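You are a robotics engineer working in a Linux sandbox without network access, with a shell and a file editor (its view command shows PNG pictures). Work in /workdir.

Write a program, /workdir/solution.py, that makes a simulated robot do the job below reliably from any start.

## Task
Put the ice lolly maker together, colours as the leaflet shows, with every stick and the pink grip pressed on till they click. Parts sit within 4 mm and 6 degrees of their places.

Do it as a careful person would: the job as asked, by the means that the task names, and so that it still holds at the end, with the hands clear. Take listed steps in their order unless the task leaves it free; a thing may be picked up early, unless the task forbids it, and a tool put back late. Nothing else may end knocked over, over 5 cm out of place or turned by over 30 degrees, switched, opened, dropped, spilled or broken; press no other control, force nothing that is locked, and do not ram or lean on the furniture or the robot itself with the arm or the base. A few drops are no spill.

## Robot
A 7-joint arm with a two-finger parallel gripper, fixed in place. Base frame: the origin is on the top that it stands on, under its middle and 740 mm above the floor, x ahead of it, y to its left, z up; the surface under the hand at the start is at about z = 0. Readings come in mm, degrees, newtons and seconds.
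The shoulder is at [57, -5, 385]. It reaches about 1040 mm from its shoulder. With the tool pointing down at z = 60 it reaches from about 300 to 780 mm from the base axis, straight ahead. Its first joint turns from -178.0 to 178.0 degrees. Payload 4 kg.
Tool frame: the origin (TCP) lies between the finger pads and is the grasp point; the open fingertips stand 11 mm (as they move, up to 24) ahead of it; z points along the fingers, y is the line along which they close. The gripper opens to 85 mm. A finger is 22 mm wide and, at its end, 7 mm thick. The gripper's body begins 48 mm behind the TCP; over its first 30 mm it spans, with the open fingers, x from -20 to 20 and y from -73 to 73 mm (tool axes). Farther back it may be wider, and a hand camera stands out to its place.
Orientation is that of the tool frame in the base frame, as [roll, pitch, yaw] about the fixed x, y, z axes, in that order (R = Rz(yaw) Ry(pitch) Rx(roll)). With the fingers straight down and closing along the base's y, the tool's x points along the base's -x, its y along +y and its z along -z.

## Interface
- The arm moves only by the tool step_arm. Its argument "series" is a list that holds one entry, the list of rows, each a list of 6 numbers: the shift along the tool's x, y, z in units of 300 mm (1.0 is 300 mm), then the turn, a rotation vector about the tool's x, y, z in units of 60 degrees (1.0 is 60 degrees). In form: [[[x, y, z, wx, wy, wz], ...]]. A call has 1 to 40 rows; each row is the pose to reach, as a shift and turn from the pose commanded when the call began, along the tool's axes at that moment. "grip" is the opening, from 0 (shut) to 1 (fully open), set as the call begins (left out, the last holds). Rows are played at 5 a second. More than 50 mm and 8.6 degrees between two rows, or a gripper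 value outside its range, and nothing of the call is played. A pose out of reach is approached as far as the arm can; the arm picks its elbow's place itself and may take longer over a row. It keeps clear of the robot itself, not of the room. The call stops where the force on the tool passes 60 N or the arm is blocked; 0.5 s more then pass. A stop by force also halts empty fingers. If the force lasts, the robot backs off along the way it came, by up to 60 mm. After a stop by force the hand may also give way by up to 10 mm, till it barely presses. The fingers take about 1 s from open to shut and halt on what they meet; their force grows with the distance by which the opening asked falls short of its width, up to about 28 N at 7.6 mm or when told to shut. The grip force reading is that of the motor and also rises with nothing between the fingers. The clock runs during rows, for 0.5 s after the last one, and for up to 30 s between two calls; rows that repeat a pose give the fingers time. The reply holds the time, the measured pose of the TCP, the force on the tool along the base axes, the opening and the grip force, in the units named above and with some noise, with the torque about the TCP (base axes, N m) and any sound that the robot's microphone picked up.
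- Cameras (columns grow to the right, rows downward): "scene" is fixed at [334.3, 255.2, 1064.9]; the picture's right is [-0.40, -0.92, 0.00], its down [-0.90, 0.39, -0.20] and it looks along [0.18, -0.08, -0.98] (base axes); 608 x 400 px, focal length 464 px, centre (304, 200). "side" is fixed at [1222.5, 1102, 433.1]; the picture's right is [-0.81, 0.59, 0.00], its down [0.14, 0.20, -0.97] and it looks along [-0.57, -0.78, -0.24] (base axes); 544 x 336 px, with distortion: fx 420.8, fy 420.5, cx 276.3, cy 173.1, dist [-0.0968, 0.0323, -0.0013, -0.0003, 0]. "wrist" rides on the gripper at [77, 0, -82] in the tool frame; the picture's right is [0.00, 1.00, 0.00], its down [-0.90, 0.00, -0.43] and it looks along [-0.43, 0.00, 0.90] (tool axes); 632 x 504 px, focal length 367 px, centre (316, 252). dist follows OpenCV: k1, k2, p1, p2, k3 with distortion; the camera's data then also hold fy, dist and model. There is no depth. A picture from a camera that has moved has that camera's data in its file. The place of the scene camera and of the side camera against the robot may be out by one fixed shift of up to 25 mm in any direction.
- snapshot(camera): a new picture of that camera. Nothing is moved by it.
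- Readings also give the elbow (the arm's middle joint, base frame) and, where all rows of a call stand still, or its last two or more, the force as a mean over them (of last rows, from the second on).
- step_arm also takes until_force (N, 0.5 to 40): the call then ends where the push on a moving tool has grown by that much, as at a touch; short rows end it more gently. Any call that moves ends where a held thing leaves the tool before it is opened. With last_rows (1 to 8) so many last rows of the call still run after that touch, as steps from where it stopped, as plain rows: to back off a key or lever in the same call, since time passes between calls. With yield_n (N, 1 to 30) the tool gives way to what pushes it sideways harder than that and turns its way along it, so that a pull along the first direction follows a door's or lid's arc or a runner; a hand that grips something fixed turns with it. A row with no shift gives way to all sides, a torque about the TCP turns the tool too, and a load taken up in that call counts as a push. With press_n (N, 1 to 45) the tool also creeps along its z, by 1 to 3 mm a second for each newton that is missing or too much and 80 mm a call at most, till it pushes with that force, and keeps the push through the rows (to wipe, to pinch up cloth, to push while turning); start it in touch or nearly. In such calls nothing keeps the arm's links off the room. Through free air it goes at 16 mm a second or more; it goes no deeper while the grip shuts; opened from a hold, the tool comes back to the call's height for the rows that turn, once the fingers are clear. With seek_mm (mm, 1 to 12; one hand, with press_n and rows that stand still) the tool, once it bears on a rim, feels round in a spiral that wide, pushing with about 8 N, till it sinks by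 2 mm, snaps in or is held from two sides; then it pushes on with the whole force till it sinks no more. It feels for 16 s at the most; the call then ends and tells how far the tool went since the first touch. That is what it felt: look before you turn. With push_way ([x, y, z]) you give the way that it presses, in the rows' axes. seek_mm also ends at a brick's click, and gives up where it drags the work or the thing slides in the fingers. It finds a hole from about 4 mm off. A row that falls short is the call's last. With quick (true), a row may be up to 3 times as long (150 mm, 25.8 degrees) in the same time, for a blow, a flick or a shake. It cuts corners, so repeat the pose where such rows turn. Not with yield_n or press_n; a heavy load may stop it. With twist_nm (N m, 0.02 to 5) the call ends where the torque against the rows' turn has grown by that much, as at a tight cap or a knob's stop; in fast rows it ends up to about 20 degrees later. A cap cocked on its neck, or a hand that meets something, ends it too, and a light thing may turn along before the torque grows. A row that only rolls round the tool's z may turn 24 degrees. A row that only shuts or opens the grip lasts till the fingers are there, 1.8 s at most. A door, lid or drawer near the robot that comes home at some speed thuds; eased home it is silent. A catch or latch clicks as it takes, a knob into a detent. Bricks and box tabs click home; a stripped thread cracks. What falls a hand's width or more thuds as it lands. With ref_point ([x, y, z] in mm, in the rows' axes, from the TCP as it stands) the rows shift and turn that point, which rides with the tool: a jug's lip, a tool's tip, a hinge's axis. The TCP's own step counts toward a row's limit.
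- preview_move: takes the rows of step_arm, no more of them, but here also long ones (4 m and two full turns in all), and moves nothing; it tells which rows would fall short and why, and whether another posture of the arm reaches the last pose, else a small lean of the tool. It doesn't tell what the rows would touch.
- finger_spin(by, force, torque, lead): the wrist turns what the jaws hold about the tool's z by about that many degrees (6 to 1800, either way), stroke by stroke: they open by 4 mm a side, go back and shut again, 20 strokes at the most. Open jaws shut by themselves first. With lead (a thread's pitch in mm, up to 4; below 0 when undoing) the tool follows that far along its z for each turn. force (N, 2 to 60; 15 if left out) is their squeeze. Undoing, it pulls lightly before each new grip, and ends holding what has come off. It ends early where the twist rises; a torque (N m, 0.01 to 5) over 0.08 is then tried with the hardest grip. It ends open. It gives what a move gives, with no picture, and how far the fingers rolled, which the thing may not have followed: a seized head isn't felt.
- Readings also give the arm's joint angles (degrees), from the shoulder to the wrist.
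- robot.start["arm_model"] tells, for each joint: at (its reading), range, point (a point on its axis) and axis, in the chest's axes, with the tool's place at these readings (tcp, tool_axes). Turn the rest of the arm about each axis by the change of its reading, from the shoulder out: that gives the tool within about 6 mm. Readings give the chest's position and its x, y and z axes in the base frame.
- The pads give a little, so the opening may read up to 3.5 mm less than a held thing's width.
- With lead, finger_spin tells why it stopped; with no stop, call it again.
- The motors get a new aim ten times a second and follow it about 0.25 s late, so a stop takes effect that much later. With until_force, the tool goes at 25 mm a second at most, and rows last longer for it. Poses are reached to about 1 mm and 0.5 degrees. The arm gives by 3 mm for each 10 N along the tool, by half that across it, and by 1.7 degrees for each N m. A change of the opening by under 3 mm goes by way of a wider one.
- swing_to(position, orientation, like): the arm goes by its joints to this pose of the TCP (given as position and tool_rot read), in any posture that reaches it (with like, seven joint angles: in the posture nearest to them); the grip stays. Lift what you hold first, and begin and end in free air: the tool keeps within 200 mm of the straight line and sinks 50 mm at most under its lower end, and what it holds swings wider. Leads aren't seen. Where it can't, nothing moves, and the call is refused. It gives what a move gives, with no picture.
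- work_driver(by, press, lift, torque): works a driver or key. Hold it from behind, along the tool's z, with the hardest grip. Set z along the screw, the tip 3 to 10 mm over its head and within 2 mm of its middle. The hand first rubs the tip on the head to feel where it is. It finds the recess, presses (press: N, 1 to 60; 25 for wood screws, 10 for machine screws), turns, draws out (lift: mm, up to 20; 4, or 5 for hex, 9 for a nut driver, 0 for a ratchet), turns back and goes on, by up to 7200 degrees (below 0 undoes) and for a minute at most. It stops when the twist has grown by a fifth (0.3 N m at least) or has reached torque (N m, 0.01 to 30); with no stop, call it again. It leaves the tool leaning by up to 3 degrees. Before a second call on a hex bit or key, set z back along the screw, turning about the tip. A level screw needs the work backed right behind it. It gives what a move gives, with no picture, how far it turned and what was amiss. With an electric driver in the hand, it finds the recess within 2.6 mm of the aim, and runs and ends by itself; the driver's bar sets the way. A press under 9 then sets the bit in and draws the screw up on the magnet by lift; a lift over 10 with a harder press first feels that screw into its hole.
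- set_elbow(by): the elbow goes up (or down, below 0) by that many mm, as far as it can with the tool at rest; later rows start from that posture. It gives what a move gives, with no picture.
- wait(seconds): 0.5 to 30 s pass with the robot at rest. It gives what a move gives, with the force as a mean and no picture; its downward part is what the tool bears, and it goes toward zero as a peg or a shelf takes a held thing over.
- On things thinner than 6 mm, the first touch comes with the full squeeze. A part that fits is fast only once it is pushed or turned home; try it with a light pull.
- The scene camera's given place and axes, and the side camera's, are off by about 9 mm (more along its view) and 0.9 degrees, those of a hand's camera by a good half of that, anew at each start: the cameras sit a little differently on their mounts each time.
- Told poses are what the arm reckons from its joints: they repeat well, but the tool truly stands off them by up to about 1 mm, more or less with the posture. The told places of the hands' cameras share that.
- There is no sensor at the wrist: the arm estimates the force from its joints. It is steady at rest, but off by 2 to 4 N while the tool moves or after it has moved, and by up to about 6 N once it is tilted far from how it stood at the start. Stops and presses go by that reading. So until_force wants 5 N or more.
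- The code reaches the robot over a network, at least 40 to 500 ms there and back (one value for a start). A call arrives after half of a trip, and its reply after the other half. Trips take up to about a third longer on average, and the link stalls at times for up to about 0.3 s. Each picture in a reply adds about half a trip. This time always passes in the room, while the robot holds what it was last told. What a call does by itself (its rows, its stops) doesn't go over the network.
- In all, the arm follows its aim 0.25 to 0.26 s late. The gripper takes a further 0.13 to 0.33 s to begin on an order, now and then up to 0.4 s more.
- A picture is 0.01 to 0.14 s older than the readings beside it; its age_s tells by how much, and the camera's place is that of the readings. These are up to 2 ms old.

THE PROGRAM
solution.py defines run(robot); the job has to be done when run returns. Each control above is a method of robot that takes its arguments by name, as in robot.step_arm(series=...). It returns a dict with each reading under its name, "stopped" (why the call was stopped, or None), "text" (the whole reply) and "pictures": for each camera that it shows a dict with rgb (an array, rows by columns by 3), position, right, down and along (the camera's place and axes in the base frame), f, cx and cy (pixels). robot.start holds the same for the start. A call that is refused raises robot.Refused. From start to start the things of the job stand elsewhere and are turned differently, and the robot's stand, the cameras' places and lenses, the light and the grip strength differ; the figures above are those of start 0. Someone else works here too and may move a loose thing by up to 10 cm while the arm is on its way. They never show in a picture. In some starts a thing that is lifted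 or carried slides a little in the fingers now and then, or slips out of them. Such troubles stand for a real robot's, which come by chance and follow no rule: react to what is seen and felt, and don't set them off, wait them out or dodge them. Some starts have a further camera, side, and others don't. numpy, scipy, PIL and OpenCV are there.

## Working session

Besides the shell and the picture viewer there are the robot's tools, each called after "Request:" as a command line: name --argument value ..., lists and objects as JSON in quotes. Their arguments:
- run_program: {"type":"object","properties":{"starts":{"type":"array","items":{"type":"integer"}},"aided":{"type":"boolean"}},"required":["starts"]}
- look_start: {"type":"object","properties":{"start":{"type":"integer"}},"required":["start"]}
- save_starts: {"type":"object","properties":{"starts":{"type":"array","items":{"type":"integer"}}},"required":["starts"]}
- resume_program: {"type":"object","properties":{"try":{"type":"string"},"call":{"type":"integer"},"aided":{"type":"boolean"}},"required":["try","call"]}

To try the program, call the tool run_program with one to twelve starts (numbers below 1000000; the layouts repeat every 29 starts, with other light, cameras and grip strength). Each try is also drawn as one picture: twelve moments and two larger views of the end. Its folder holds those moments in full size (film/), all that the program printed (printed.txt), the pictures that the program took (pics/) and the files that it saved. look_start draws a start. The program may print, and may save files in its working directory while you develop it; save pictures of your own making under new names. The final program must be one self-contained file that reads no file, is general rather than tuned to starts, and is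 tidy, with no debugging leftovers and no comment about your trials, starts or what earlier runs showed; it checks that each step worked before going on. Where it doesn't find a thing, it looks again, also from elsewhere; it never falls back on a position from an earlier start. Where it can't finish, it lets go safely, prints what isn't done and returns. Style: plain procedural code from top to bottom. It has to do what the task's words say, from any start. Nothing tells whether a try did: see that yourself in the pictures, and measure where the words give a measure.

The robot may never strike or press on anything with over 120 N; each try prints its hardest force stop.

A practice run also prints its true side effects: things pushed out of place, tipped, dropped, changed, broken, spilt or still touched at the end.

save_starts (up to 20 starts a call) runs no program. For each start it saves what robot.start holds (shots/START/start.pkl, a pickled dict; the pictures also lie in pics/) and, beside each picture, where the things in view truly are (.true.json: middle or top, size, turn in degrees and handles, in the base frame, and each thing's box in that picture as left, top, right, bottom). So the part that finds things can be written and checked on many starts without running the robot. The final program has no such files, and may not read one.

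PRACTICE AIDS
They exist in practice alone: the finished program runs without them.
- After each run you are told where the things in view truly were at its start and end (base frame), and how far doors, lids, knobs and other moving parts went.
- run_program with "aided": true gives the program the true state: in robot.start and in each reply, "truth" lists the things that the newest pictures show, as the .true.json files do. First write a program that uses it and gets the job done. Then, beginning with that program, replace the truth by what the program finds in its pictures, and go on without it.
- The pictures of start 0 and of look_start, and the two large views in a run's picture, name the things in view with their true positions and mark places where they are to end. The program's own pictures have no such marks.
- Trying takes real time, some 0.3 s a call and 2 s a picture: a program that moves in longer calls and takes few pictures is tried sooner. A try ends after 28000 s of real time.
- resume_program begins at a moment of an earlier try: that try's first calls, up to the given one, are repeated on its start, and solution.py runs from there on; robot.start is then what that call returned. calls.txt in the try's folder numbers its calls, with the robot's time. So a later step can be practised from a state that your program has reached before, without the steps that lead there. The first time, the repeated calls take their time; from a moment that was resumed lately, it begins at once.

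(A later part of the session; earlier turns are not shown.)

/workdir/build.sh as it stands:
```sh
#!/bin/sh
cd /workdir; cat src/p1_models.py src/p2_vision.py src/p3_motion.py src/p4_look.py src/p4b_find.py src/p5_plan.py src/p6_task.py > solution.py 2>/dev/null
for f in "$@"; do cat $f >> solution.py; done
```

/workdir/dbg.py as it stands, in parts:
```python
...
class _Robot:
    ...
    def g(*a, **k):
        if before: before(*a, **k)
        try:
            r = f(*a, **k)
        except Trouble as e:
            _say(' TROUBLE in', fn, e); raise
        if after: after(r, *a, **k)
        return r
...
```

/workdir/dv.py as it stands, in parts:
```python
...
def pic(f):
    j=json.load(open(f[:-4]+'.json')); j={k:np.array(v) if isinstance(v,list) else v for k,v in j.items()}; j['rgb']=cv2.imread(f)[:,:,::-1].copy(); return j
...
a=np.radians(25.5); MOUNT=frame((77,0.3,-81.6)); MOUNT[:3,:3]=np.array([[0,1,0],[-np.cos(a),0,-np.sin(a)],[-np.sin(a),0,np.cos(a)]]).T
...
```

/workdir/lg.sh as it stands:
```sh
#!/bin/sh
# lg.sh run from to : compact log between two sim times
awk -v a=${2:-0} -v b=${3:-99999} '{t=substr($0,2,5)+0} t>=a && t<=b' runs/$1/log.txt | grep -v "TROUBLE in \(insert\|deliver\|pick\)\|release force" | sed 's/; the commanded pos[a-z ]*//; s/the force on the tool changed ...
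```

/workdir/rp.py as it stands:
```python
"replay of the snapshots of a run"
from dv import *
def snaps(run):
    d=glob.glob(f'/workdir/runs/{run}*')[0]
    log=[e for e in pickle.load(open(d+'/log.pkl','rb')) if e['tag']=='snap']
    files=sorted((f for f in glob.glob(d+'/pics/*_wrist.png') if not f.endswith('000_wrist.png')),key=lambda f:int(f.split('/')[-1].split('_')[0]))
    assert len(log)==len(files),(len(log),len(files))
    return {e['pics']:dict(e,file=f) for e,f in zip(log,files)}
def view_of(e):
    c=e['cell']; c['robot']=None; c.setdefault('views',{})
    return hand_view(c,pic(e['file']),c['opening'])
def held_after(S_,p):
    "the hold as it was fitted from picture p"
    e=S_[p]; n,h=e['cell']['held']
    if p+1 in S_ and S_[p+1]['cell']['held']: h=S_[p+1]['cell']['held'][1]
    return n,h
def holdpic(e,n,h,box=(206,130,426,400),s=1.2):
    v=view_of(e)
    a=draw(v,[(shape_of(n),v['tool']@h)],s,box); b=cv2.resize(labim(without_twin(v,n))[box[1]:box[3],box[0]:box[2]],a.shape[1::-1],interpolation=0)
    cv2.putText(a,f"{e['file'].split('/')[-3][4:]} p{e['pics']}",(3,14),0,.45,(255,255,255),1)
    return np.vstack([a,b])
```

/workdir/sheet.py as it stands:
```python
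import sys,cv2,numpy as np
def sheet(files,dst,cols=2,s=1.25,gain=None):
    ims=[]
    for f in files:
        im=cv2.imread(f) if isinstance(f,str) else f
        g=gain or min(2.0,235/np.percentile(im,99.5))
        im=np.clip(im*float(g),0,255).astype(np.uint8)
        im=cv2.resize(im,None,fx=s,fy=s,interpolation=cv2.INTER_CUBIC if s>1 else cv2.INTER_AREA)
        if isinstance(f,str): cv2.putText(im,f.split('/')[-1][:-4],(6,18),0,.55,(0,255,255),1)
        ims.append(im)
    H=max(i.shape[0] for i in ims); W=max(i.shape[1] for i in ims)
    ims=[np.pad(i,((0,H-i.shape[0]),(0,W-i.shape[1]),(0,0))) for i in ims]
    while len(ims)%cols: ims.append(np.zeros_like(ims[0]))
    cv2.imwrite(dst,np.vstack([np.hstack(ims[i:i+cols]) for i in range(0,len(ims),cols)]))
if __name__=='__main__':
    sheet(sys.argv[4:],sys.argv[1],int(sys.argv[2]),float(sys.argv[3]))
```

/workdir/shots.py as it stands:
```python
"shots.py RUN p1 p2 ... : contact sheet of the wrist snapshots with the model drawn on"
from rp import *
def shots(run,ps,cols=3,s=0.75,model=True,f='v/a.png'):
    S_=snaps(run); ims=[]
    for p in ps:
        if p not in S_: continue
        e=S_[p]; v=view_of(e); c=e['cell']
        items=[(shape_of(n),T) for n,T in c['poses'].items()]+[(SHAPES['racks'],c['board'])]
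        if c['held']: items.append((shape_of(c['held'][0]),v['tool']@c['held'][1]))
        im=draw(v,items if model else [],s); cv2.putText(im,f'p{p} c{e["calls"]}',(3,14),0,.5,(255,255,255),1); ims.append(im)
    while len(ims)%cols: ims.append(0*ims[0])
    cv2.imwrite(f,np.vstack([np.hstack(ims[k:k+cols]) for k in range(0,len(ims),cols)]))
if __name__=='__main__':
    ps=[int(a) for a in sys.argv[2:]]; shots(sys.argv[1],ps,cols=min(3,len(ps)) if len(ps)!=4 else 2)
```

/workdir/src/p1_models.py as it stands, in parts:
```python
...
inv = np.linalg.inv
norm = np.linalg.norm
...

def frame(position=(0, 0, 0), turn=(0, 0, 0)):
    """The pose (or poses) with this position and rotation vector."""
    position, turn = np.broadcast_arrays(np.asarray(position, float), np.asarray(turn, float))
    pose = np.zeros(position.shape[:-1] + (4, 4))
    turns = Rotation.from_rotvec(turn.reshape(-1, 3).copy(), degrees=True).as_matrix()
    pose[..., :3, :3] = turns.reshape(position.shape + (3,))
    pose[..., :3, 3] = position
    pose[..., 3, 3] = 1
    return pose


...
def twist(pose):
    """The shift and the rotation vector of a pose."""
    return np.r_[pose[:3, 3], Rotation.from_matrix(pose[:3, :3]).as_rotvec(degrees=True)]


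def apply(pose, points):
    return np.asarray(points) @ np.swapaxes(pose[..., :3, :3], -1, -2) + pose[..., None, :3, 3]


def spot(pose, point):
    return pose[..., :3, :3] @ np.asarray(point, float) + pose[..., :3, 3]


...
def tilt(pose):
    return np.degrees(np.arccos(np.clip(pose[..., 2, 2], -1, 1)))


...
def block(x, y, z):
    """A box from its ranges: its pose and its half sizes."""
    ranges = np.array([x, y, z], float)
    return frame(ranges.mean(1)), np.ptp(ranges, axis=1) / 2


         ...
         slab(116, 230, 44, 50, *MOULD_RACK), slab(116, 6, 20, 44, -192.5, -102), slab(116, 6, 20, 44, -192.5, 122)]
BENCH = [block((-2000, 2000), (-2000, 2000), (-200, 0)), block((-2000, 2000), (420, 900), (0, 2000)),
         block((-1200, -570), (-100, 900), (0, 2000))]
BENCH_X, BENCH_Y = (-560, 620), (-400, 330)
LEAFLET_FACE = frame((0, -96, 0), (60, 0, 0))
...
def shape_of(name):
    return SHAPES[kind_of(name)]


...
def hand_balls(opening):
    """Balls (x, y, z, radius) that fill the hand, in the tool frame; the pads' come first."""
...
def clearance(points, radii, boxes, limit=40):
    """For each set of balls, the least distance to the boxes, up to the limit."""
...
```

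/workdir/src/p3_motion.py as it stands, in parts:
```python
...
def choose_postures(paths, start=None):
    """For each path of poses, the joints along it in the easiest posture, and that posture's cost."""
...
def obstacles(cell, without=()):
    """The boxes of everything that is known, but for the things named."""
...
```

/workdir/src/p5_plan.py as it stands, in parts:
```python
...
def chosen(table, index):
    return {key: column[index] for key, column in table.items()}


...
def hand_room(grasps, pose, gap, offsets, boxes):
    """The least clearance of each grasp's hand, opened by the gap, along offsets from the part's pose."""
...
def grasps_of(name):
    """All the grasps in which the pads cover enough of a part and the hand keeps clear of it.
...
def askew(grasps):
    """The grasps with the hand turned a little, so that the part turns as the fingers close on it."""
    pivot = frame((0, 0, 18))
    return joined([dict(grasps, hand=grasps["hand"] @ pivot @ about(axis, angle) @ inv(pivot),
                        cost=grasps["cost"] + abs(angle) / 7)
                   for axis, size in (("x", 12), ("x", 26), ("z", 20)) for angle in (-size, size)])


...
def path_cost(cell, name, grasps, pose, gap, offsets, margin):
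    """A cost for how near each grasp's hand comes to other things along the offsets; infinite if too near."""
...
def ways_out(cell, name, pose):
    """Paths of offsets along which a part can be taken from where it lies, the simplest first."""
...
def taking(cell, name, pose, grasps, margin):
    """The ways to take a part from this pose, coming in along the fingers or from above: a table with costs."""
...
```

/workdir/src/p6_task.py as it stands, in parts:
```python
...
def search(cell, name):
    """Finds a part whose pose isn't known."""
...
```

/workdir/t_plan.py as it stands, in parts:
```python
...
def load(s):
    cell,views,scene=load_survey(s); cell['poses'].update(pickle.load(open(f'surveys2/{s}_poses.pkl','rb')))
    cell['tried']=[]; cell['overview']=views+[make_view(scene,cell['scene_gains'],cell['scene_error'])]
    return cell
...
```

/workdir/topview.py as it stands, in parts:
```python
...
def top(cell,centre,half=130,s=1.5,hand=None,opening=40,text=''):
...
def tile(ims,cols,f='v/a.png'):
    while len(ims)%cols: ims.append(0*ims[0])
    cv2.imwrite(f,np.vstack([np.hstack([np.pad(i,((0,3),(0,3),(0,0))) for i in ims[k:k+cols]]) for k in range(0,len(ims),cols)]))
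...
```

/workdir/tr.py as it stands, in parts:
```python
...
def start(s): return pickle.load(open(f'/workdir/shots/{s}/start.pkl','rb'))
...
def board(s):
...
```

```bash
cd /workdir; export OMP_NUM_THREADS=1 OPENBLAS_NUM_THREADS=1; cat tr.py | head -30; cat dv.py | head -60; python - <<'EOF'
import cv2,numpy as np
ims=[cv2.imread(f'shots/{s}/pics/000_side.png') for s in (0,13,18,22,25,9)]
ims=[np.clip(i.astype(float)*90/i.mean(),0,255).astype(np.uint8) for i in ims]
cv2.imwrite('v/a.png',np.vstack([np.hstack(ims[k:k+2]) for k in (0,2,4)]))
EOF
```

```text
import json,pickle,numpy as np,os
def truth(s):
    T={}
    for c in ('scene','wrist','side'):
        f=f'/workdir/shots/{s}/pics/000_{c}.true.json'
        if os.path.exists(f):
            for t in json.load(open(f))['things']: T[t['name']]=t
    return T
def start(s): return pickle.load(open(f'/workdir/shots/{s}/start.pkl','rb'))
RACK={'red lolly mould':(-160,-70),'orange lolly mould':(-224.5,-70),'yellow lolly mould':(-160,91),'green lolly mould':(-225,10),'blue lolly mould':(-225,91),'purple lolly mould':(-160,10)}
def board(s):
    T=truth(s)
    b=T.get('walnut drying board'); st=T.get('white lolly stand')
    if b: return np.array(b['centre'][:2]),b['yaw']
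    if st:
        a=np.radians(st['yaw']); return np.array(st['centre'][:2])+54*np.array([-np.sin(a),np.cos(a)]),st['yaw']
    best=None
    for n,p in RACK.items():
        if n not in T: continue
        for y in (T[n]['yaw']+90,T[n]['yaw']-90):
            a=np.radians(y); R=np.array([[np.cos(a),-np.sin(a)],[np.sin(a),np.cos(a)]])
            c=np.array(T[n]['centre'][:2])-R@p
            k=sum(np.linalg.norm(c+R@q-T[m]['centre'][:2])<4 for m,q in RACK.items() if m in T)
            if best is None or k>best[0]: best=(k,c,y)
    return best[1:]
"offline helpers for the solution"
import sys,json,glob,importlib,pickle; sys.path.insert(0,'/workdir')
from solution import *
import solution as S
from sheet import sheet
np.set_printoptions(suppress=True,precision=2,linewidth=200)
def pic(f):
    j=json.load(open(f[:-4]+'.json')); j={k:np.array(v) if isinstance(v,list) else v for k,v in j.items()}; j['rgb']=cv2.imread(f)[:,:,::-1].copy(); return j
PAL=np.array([(0,0,0),(0,0,255),(0,140,255),(0,255,255),(0,200,0),(255,60,0),(200,0,140),(200,130,255),(255,230,130),(120,120,120),(255,255,255),(20,45,80),(90,150,170),(60,60,0),(128,0,128)],np.uint8)
def labim(v): return PAL[v['labels']]
def bgr(v,g=1.5): return np.ascontiguousarray(np.clip(v['rgb'][:,:,::-1]*g,0,255).astype(np.uint8))
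def draw(v,items,s=1.25,box=None,g=1.5,blockers=()):
    im=bgr(v,g); x0,y0,x1,y1=box or (0,0,im.shape[1],im.shape[0])
    im=cv2.resize(im[y0:y1,x0:x1],None,fx=s,fy=s,interpolation=cv2.INTER_CUBIC)
    for sh,T in items:
        P,px,n,cr=outline(v,sh,T,list(blockers),3,True)
        for q in px: cv2.circle(im,(int((q[0]+.5-x0)*s*16-8),int((q[1]+.5-y0)*s*16-8)),10,(255,255,0),-1,cv2.LINE_AA,4)
    return im
a=np.radians(25.5); MOUNT=frame((77,0.3,-81.6)); MOUNT[:3,:3]=np.array([[0,1,0],[-np.cos(a),0,-np.sin(a)],[-np.sin(a),0,np.cos(a)]]).T

class FakeRobot:
    class Refused(Exception): pass
def load_survey(s):
    d=pickle.load(open(f'/workdir/surveys2/{s}.pkl','rb'))
    cell=d['cell']; cell['robot']=None; cell.update(seated={STAND},tried=[],views={},last_seen={})
    views=[hand_view(cell,v['picture'],v['opening']) for v in d['views']]
    return cell,views,d['scene']
def show_part(views,name,pose,f='v/a.png',half=70,s=2,centre=None):
    ims=[]
    for v in views:
        c=centre if centre is not None else spot(pose,shape_of(name)['core'])
        px,d=project(v,np.array([c])); x,y=px[0].round().astype(int)
        if not(0<x<632 and 0<y<504): continue
        x0=int(np.clip(x-half,0,632-2*half)); y0=int(np.clip(y-half,0,504-2*half)); box=(x0,y0,x0+2*half,y0+2*half)
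        a=draw(v,[(shape_of(name),pose)],s,box); b=cv2.resize(labim(v)[y0:y0+2*half,x0:x0+2*half],None,fx=s,fy=s,interpolation=0)
        ims.append(np.vstack([a,b]))
    im=np.hstack(ims)
    if f: cv2.imwrite(f,im)
    return im
def vcat(ims,f='v/a.png'):
    w=max(i.shape[1] for i in ims); cv2.imwrite(f,np.vstack([np.pad(i,((0,4),(0,w-i.shape[1]),(0,0))) for i in ims]))
```

View /workdir/v/a.png

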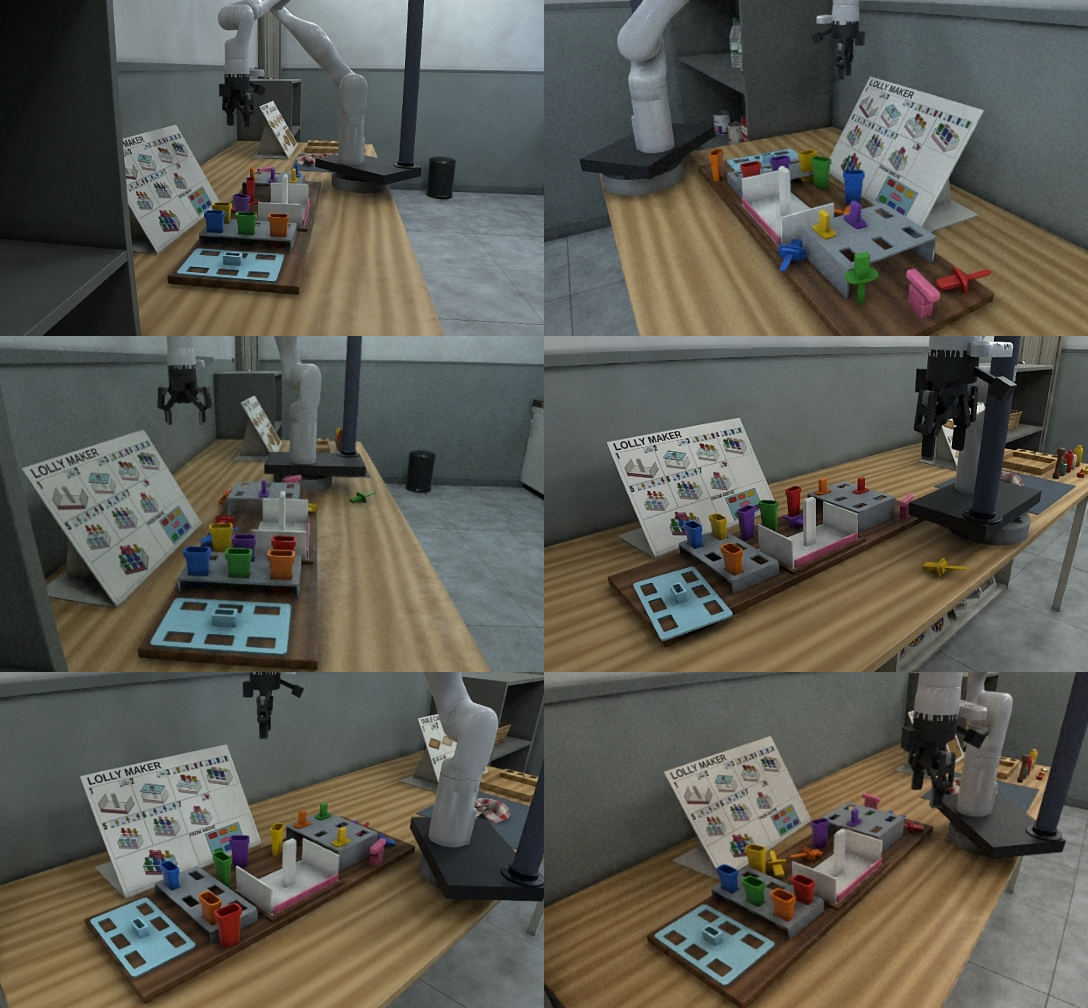

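```bash
cd /workdir; export OMP_NUM_THREADS=1 OPENBLAS_NUM_THREADS=1; cat > a_tmp.py <<'EOF'
from dv import *
import tr
def proj(p,P):
    R=np.array([p['right'],p['down'],p['along']],float); X=(P-p['position'])@R.T
    z=np.maximum(X[:,2],1); x,y=X[:,0]/z,X[:,1]/z
    if 'dist' in p and p['dist'] is not None:
        k=p['dist']; r2=np.minimum(x*x+y*y,1.2); f=1+k[0]*r2+k[1]*r2*r2; x,y=x*f,y*f
    u=p['f']*x+p['cx']; v=p.get('fy',p['f'])*y+p['cy']; u[X[:,2]<50]=-99
    return u,v
ims=[]
for s in map(int,sys.argv[1:]):
    c,y=tr.board(s); B=frame((*c,0),(0,0,y))
    xs=np.arange(-800,1800,5.); ys=np.arange(600,-520,-5.)
    X,Y=np.meshgrid(xs,ys); P=apply(B,np.c_[X.ravel(),Y.ravel(),0*X.ravel()])
    out=[]
    for cam in ('scene','side'):
        p=pic(f'shots/{s}/pics/000_{cam}.png'); u,v=proj(p,P)
        im=p['rgb'][:,:,::-1].astype(float); im=np.clip(im*100/im.mean(),0,255).astype(np.uint8)
        o=cv2.remap(im,u.reshape(X.shape).astype(np.float32),v.reshape(X.shape).astype(np.float32),1)
        for x in range(-600,1800,200): cv2.line(o,(int((x+800)/5),0),(int((x+800)/5),8 if x else 20),(255,255,255)); cv2.putText(o,str(x//100),(int((x+800)/5)+2,18),0,.35,(255,255,255))
        for y in (-400,0,400): cv2.line(o,(0,int((600-y)/5)),(520,int((600-y)/5)),(255,255,0))
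        cv2.putText(o,f'{s} {spot(inv(B),(0,0,0))[:2].round()}',(3,218),0,.4,(255,255,255))
        out.append(o)
    ims.append(np.hstack(out))
cv2.imwrite('v/a.png',np.vstack(ims))
EOF
python a_tmp.py 0 22 25 9 18; python - <<'EOF'
from dv import *
import tr
for s in range(29):
    c,y=tr.board(s); B=frame((*c,0),(0,0,y)); print(s,spot(inv(B),(0,0,0))[:2].round().astype(int).tolist(),round(y),end=' | ')
EOF
```

```text
0 [455, -290] -135 | 1 [455, -290] 135 | 2 [455, -290] -135 | 3 [505, -240] -135 | 4 [455, -289] -135 | 5 [355, -290] -135 | 6 [455, -290] -135 | 7 [404, -290] -135 | 8 [-345, -290] -45 | 9 [455, -290] -135 | 10 [-445, -289] 0 | 11 [455, -290] -135 | 12 [455, -290] -135 | 13 [-445, -290] -45 | 14 [455, -290] -90 | 15 [404, -290] -135 | 16 [454, -290] -135 | 17 [-145, -290] -90 | 18 [555, -90] -180 | 19 [-445, -290] 0 | 20 [455, -290] -135 | 21 [505, -290] -135 | 22 [455, -289] -90 | 23 [-245, -290] -45 | 24 [455, -290] -135 | 25 [404, -290] -135 | 26 [505, -290] -135 | 27 [455, -290] -180 | 28 [455, -290] -90 | 
```

View /workdir/v/a.png

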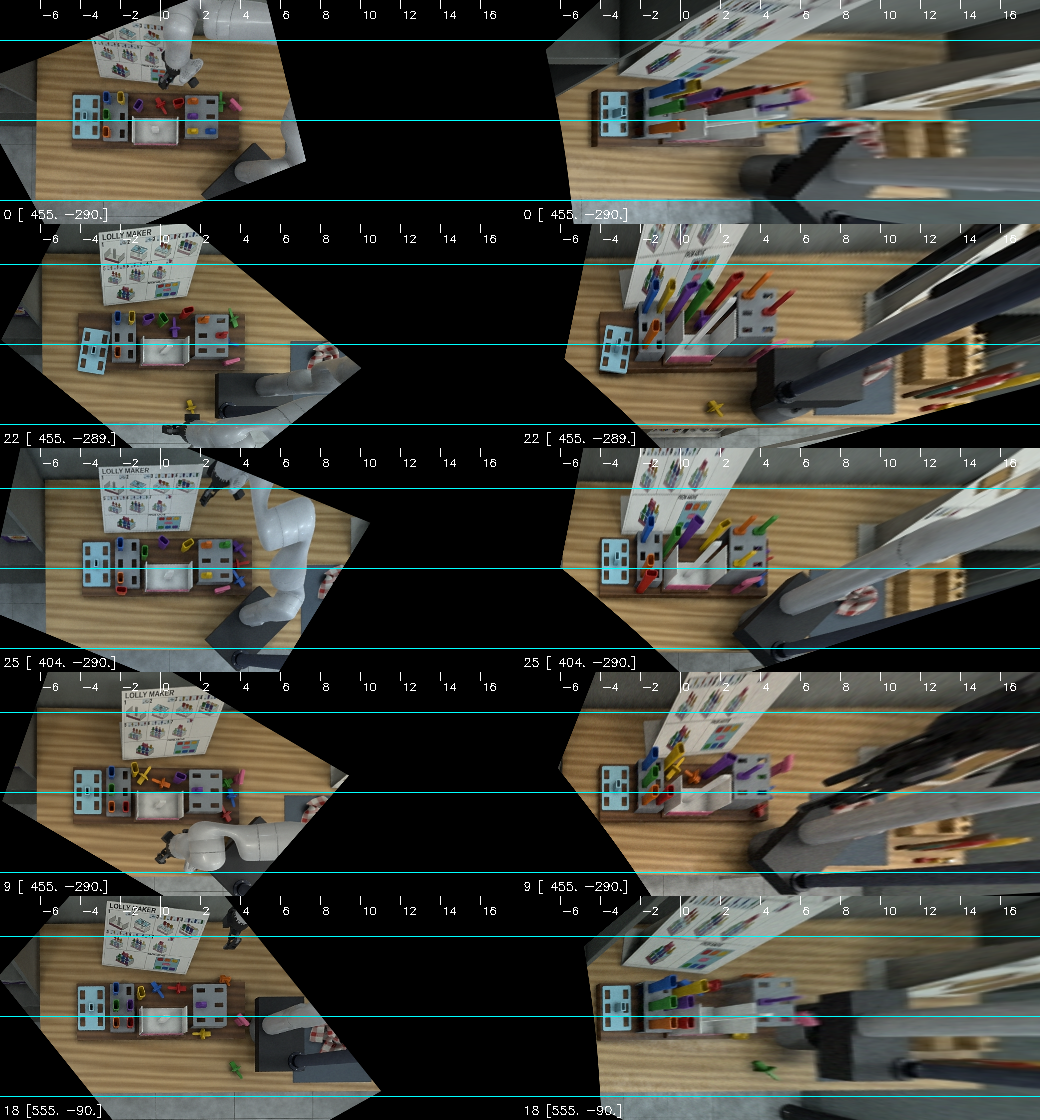

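```bash
cd /workdir; export OMP_NUM_THREADS=1 OPENBLAS_NUM_THREADS=1; python - <<'EOF'
p='src/p1_models.py'; s=open(p).read()
s=s.replace('''BENCH = [block((-2000, 2000), (-2000, 2000), (-200, 0)), block((-2000, 2000), (420, 900), (0, 2000)),
         block((-1200, -570), (-100, 900), (0, 2000))]
''','''BENCH = [block((-2000, 2000), (-2000, 2000), (-200, 0)),  # its top
         block((-2000, 2000), (420, 900), (0, 2000)),  # the wall
         block((-1200, -570), (-100, 900), (0, 2000)),  # the shelves
         block((690, 2000), (-400, 420), (0, 90)), block((780, 2000), (-20, 420), (0, 300))]  # the next workplace
''')
open(p,'w').write(s)
EOF
./build.sh; cat > a_tmp.py <<'EOF'
from rp import *
import time
SN=snaps('019_start62'); e=SN[39]; c=e['cell']; c['robot']=None
c['overview']=[view_of(x) for x in list(SN.values())[:6]]
log=pickle.load(open('runs/019_start62/log.pkl','rb'))
c0=[e for e in log if e['tag'].startswith('pick blue mould')][0]['cell']
n='green mould'; c['poses'][n]=c0['poses'][n]; c['tried']=[]
P=c['poses'][n]; print(twist(inv(c['board'])@P), list(c['poses']))
for gr in (grasps_of(n), askew(grasps_of(n))):
    print('grasps',len(gr['cost']))
    for m in (2,0.5):
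        shut=path_cost(c,n,gr,P,0,[[0,0,0]],m); print(m,'shut ok',np.isfinite(shut).sum())
        t=taking(c,n,P,gr,m); print(' taking',len(t['cost']),np.sort(t['cost'])[:5])
print([w[[0,3,6]].round().tolist() for w in ways_out(c,n,P)])
ok=np.isfinite(path_cost(c,n,grasps_of(n),P,0,[[0,0,0]],0.5)); g=chosen(grasps_of(n),ok)
H=P@g['hand']; print('lean world',np.sort(180-tilt(H)).round()[::4], np.unique(g['width']))
j,cost=choose_postures(H[:,None]); print('reach',np.isfinite(cost).sum(), norm(P[:2,3]-[60,0]))
for gap in (18,9,4): print(gap,np.isfinite(path_cost(c,n,g,P,gap,[[0,0,0]],0.5)).sum())
EOF
python a_tmp.py
```

```text
[-105.12   75.61   34.96   85.17   32.83   67.96] ['white stand', 'red stick', 'orange stick', 'yellow stick', 'green stick', 'pink grip', 'pale deck', 'red mould', 'orange mould', 'yellow mould', 'purple mould', 'blue mould', 'green mould']
grasps 792
2 shut ok 0
 taking 0 []
0.5 shut ok 0
 taking 0 []
grasps 4752
2 shut ok 45
 taking 0 []
0.5 shut ok 54
 taking 0 []
[[[0.0, 0.0, 0.0], [0.0, 0.0, 0.0], [0.0, 0.0, 70.0]], [[0.0, 0.0, 0.0], [12.0, 0.0, 4.0], [12.0, 0.0, 74.0]], [[0.0, 0.0, 0.0], [10.0, 6.0, 4.0], [10.0, 6.0, 74.0]], [[0.0, 0.0, 0.0], [6.0, 10.0, 4.0], [6.0, 10.0, 74.0]], [[0.0, 0.0, 0.0], [-10.0, -6.0, 4.0], [-10.0, -6.0, 74.0]], [[0.0, 0.0, 0.0], [-6.0, -10.0, 4.0], [-6.0, -10.0, 74.0]]]
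lean world [] []Traceback (most recent call last):
  File "/workdir/a_tmp.py", line 17, in <module>
    j,cost=choose_postures(H[:,None]); print('reach',np.isfinite(cost).sum(), norm(P[:2,3]-[60,0]))
           ~~~~~~~~~~~~~~~^^^^^^^^^^^
  File "/workdir/solution.py", line 684, in choose_postures
    best = cost.reshape(count, -1).argmin(1)
           ~~~~~~~~~~~~^^^^^^^^^^^
ValueError: cannot reshape array of size 0 into shape (0,newaxis)
```

```bash
cd /workdir; export OMP_NUM_THREADS=1 OPENBLAS_NUM_THREADS=1; cat > a_tmp.py <<'EOF'
from rp import *
from topview import top,tile
SN=snaps('019_start62'); e=SN[39]; c=e['cell']; c['robot']=None
log=pickle.load(open('runs/019_start62/log.pkl','rb'))
c0=[e for e in log if e['tag'].startswith('pick blue mould')][0]['cell']
n='green mould'; c['poses'][n]=c0['poses'][n]; c['tried']=[]
P=c['poses'][n]; g=grasps_of(n); H=P@g['hand']; B=inv(c['board'])
r=hand_room(g,P,0,[[0,0,0]],obstacles(c,[n]))
for i in np.argsort(-r)[:8]:
    balls=hand_balls(g['width'][i]); pts=apply(H[i],balls[:,:3])
    rs=[clearance(pts,balls[:,3],[b]) for b in obstacles(c,[n])]; k=int(np.argmin(rs)); b=obstacles(c,[n])[k]
    d=clearance(pts[:,None],balls[:,3:],[b]); 
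    print(round(float(r[i]),1),g['width'][i],round(180-tilt(H[i])),spot(B,H[i][:3,3]).round(),'box',spot(B,b[0][:3,3]).round(),b[1],'ball',balls[d.argmin()].round())
i=np.argmax(r); tile([top(c,P[:3,3],130,2,hand=H[i],opening=g['width'][i])],1)
EOF
python a_tmp.py; ls runs/019_start62/pics | tail -3; python shots.py 019_start62 38 39 40 2>&1 | tail -2
```

```text
-6.4 50.1 48 [-50.  44.  52.] box [-104.  -55.   58.] [ 3. 66. 34.] ball [  7.  54. -45.   7.]
-7.2 50.1 41 [-54.  42.  60.] box [-67. -11.  79.] [22. 12. 17.] ball [ -7. -51. -30.   7.]
-7.2 50.1 41 [-54.  42.  60.] box [-67. -11.  79.] [22. 12. 17.] ball [  7.  51. -30.   7.]
-7.7 50.1 48 [-56.  44.  58.] box [-104.  -55.   58.] [ 3. 66. 34.] ball [  7.  54. -45.   7.]
-7.7 50.1 48 [-56.  44.  58.] box [-104.  -55.   58.] [ 3. 66. 34.] ball [ -7. -54. -45.   7.]
-8.6 50.1 48 [-53.  44.  54.] box [-104.  -55.   58.] [ 3. 66. 34.] ball [  7.  54. -45.   7.]
-8.6 50.1 48 [-53.  44.  54.] box [-104.  -55.   58.] [ 3. 66. 34.] ball [ -7. -54. -45.   7.]
-8.6 50.1 48 [-50.  44.  52.] box [-193.   10.   47.] [ 58. 115.   3.] ball [ 83.   0. -95.  21.]
258_wrist.png
260_wrist.json
260_wrist.png
```

View /workdir/v/a.png

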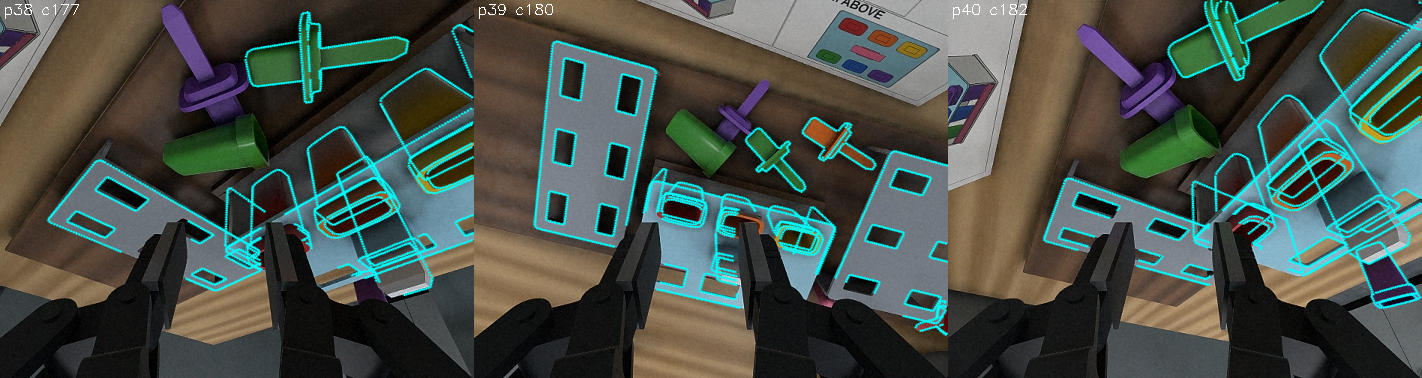

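```bash
cd /workdir; export OMP_NUM_THREADS=1 OPENBLAS_NUM_THREADS=1; cat > falls.py <<'EOF'
"falls.py RUNGLOB.. : where slipped parts were found (board frame)"
from rp import *
import re
for d in sorted(sum((glob.glob(f'runs/{a}*') for a in sys.argv[1:]),[])):
    try: txt=open(d+'/log.txt').read().splitlines(); log=pickle.load(open(d+'/log.pkl','rb'))
    except Exception: continue
    prev=None
    for i,l in enumerate(txt):
        m=re.search(r'c(\d+) p(\d+)\]\s+found (\w+ \w+) tilt (\d+)',l)
        if m and any('left the tool' in x or 'slipped' in x for x in txt[max(0,i-8):i]):
            n=m.group(3); e=[e for e in log if e['calls']>=int(m.group(1)) and n in e['cell']['poses']]
            if not e: continue
            c=e[0]['cell']; P=c['poses'][n]; L=inv(c['board'])@P
            print(d[5:],n,'tilt',m.group(4),'xup',round(abs(L[2,0]),2),spot(L,shape_of(n)['core']).round().tolist(), l.split('err')[-1][:30])
EOF
python falls.py 011 012 013 014 019
```

```text
011_start0 red mould tilt 84 xup 0.99 [122.0, 101.0, 44.0]  [-0.5, 0.2, 0.6] dtilt -0.4
012_start5 pale deck tilt 0 xup 0.0 [-343.0, 12.0, 25.0]  [0.5, -1.4, 1.1] dtilt 0.0
012_start5 green stick tilt 103 xup 0.01 [-176.0, -223.0, 15.0]  [0.5, -1.5, 1.3] dtilt 0.6
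013_start37 blue mould tilt 1 xup 0.01 [-164.0, 69.0, 105.0]  [0.2, -1.1, 0.1] dtilt 0.9
013_start37 purple mould tilt 85 xup 0.2 [62.0, -58.0, 110.0]  [-0.4, -0.4, 1.3] dtilt -1.7
013_start37 orange stick tilt 171 xup 0.02 [-33.0, 77.0, 106.0]  [-157.0, 270.2, 79.3] dtilt 6
013_start37 orange stick tilt 22 xup 0.09 [-33.0, 77.0, 107.0]  [-156.8, 268.6, 56.6] dtilt -
013_start38 green mould tilt 1 xup 0.0 [-66.0, -99.0, 83.0]  [0.4, 1.4, 0.1] dtilt 0.6
013_start38 orange stick tilt 107 xup 0.0 [-12.0, 65.0, 38.0]  [0.3, 0.7, 0.9] dtilt -0.7
013_start38 orange stick tilt 102 xup 0.0 [503.0, 237.0, 14.0]  [0.4, 0.5, 0.4] dtilt 0.3
013_start41 orange mould tilt 20 xup 0.0 [-215.0, -69.0, 74.0]  [-0.1, -0.3, 0.3] dtilt -0.4
013_start48 blue mould tilt 0 xup 0.0 [0.0, -97.0, 83.0]  [-0.2, 0.9, 0.1] dtilt 0.4
013_start48 green stick tilt 68 xup 0.93 [154.0, -334.0, 26.0]  [0.2, 1.0, 0.8] dtilt 0.4
013_start52 yellow mould tilt 85 xup 0.06 [64.0, -59.0, 109.0]  [-0.1, -1.2, -0.1] dtilt -1.1
014_start35 red stick tilt 108 xup 0.04 [-117.0, -175.0, 18.0]  [-0.5, -0.2, 1.6] dtilt 1.5
014_start35 orange stick tilt 103 xup 0.01 [198.0, -128.0, 35.0]  [-0.8, -0.5, 1.2] dtilt 0.7
014_start50 red stick tilt 103 xup 0.0 [366.0, -56.0, 35.0]  [0.8, -0.5, 0.8] dtilt 0.7
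019_start62 green mould tilt 84 xup 0.36 [-56.0, 51.0, 40.0]  [-0.1, 1.0, -0.5] dtilt 0.4
019_start64 pale deck tilt 0 xup 0.01 [-327.0, 16.0, 24.0]  [1.8, -0.8, 0.0] dtilt 0.4
019_start64 orange mould tilt 102 xup 0.9 [-96.0, 48.0, 53.0]  [1.0, -2.0, -0.6] dtilt -1.8
019_start64 orange stick tilt 102 xup 0.05 [-491.0, -368.0, 13.0]  [2.1, 0.0, -0.7] dtilt 0.4
019_start76 orange mould tilt 85 xup 0.01 [-173.0, -91.0, 63.0]  [0.2, -0.2, 0.1] dtilt -0.6
019_start76 yellow mould tilt 0 xup 0.0 [67.0, -12.0, 83.0]  [-0.8, -0.3, 0.7] dtilt 0.4
019_start80 yellow stick tilt 110 xup 0.44 [-181.0, -160.0, 24.0]  [0.3, -0.1, 0.6] dtilt -0.1
```

```bash
cd /workdir; export OMP_NUM_THREADS=1 OPENBLAS_NUM_THREADS=1; python - <<'EOF'
import tr
s=tr.start(0); m=s['arm_model']
for j in (m['joints'] if 'joints' in m else m): print(j if not isinstance(j,dict) else (j.get('at'),j.get('range')))
print(s['text'][:1200])
EOF
./lg.sh 019_start64 0 2000 | grep -B6 -A6 "found orange stick" | cut -c1-150
```

```text
at
range
point
axis
slides
tcp
tool_axes
t: 0.0
position: [543.3, -12.5, 282.4]
tool_rot: [-180.0, 0.1, 180.0]
wrist_force: [0.0, 0.0, 0.0]
torque: [0.0, 0.0, 0.0]
opening: 85.2
grasp_force: 0.0
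joint angles: [-33.2, 41.8, -55.2, 88.6, 36.0, 68.7, 151.4]
elbow: [287.1, -158.0, 702.1]
chest position: [0.0, 0.0, 384.9]
chest axes: [[1.0, -0.0002, 0.0], [0.0002, 1.0, 0.0], [0.0, 0.0, 1.0]]
[ 687 c321 p65] hold orange stick op 23.9 merit 0.95 [-0.8,-0.5,0.3,-0.1,0.4,0] [173,6] err [1.7,-1,0.8] dtilt 0.5
[ 687 c321 p65] insert 0.2
[ 697 c324 p65] ! swing_to the held thing left the tool[] [3.2,-0.7,3.3]
[ 697 c324 p65] TROUBLE in travel the arm stopped on its way
[ 701 c326 p65] SEARCH orange stick
[ 710 c330 p67] examine orange stick True err [2.1,0,-0.7] dtilt 0.4
[ 710 c330 p67] found orange stick tilt 102 err [2.1,0,-0.7] dtilt 0.4
[ 710 c330 p67] PICK orange stick tilt 102 w24.3 lean 56 skew 0 world 46 gap 18 cost 5.3 slide 0 
[ 723 c334 p68] follow orange stick True [1.1,3] 3 [169,8] err [1.7,-0,0.3] dtilt 0.5
[ 737 c341 p69] hold orange stick op 23.9 merit 0.92 [0.9,-0.5,-0.6,-0.1,0.4,0.1] [51,0] err [0.3,-0.4,0.3] dtilt -0.1
[ 737 c341 p69] insert 1.1
[ 754 c348 p70] hold orange stick op 23.9 merit 0.90 [-0,-0,-0,0,-0,0] [27,0] err [-0.4,-0.7,0.7] dtilt -0.6
[ 754 c348 p70] follow pale deck True [0.1,0.1] 4 [406,97] err [0.5,-0.5,-0.3] dtilt 0.1
```

```bash
cd /workdir; export OMP_NUM_THREADS=1 OPENBLAS_NUM_THREADS=1; python - <<'EOF'
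import tr
for k in (0,8,18):
    s=tr.start(k); m=s['arm_model']; print(m['at'],m['range'])
EOF
grep -n "joints allow\|turn about" -r runs/00[4-6]*/printed.txt | head -3; grep -h "REFUSED" runs/019_start80/log.txt | head -0; python - <<'EOF'
from rp import *
log=pickle.load(open('runs/019_start64/log.pkl','rb'))
for e in log:
    if 318<=e['calls']<=327: c=e['cell']; print(e['tag'],e['calls'],c['joints'].round(),spot(inv(c['board']),c['tool'][:3,3]).round())
EOF
```

```text
[-33.15, 41.77, -55.18, 88.6, 35.98, 68.71, 151.44] [[-175.0, 175.0], [-126.0, 126.0], [-175.0, 175.0], [2.0, 145.0], [-175.0, 175.0], [-117.0, 117.0], [-175.0, 175.0]]
[35.33, 18.92, -9.2, 111.08, 3.78, 50.17, 133.41] [[-175.0, 175.0], [-126.0, 126.0], [-175.0, 175.0], [2.0, 145.0], [-175.0, 175.0], [-117.0, 117.0], [-175.0, 175.0]]
[-44.63, 24.36, 4.64, 100.0, -2.31, 55.71, -129.84] [[-175.0, 175.0], [-126.0, 126.0], [-175.0, 175.0], [2.0, 145.0], [-175.0, 175.0], [-117.0, 117.0], [-175.0, 175.0]]
snap 321 [  83.   73.   -0.   75. -124.  -78.   29.] [-103. -334.   94.]
```

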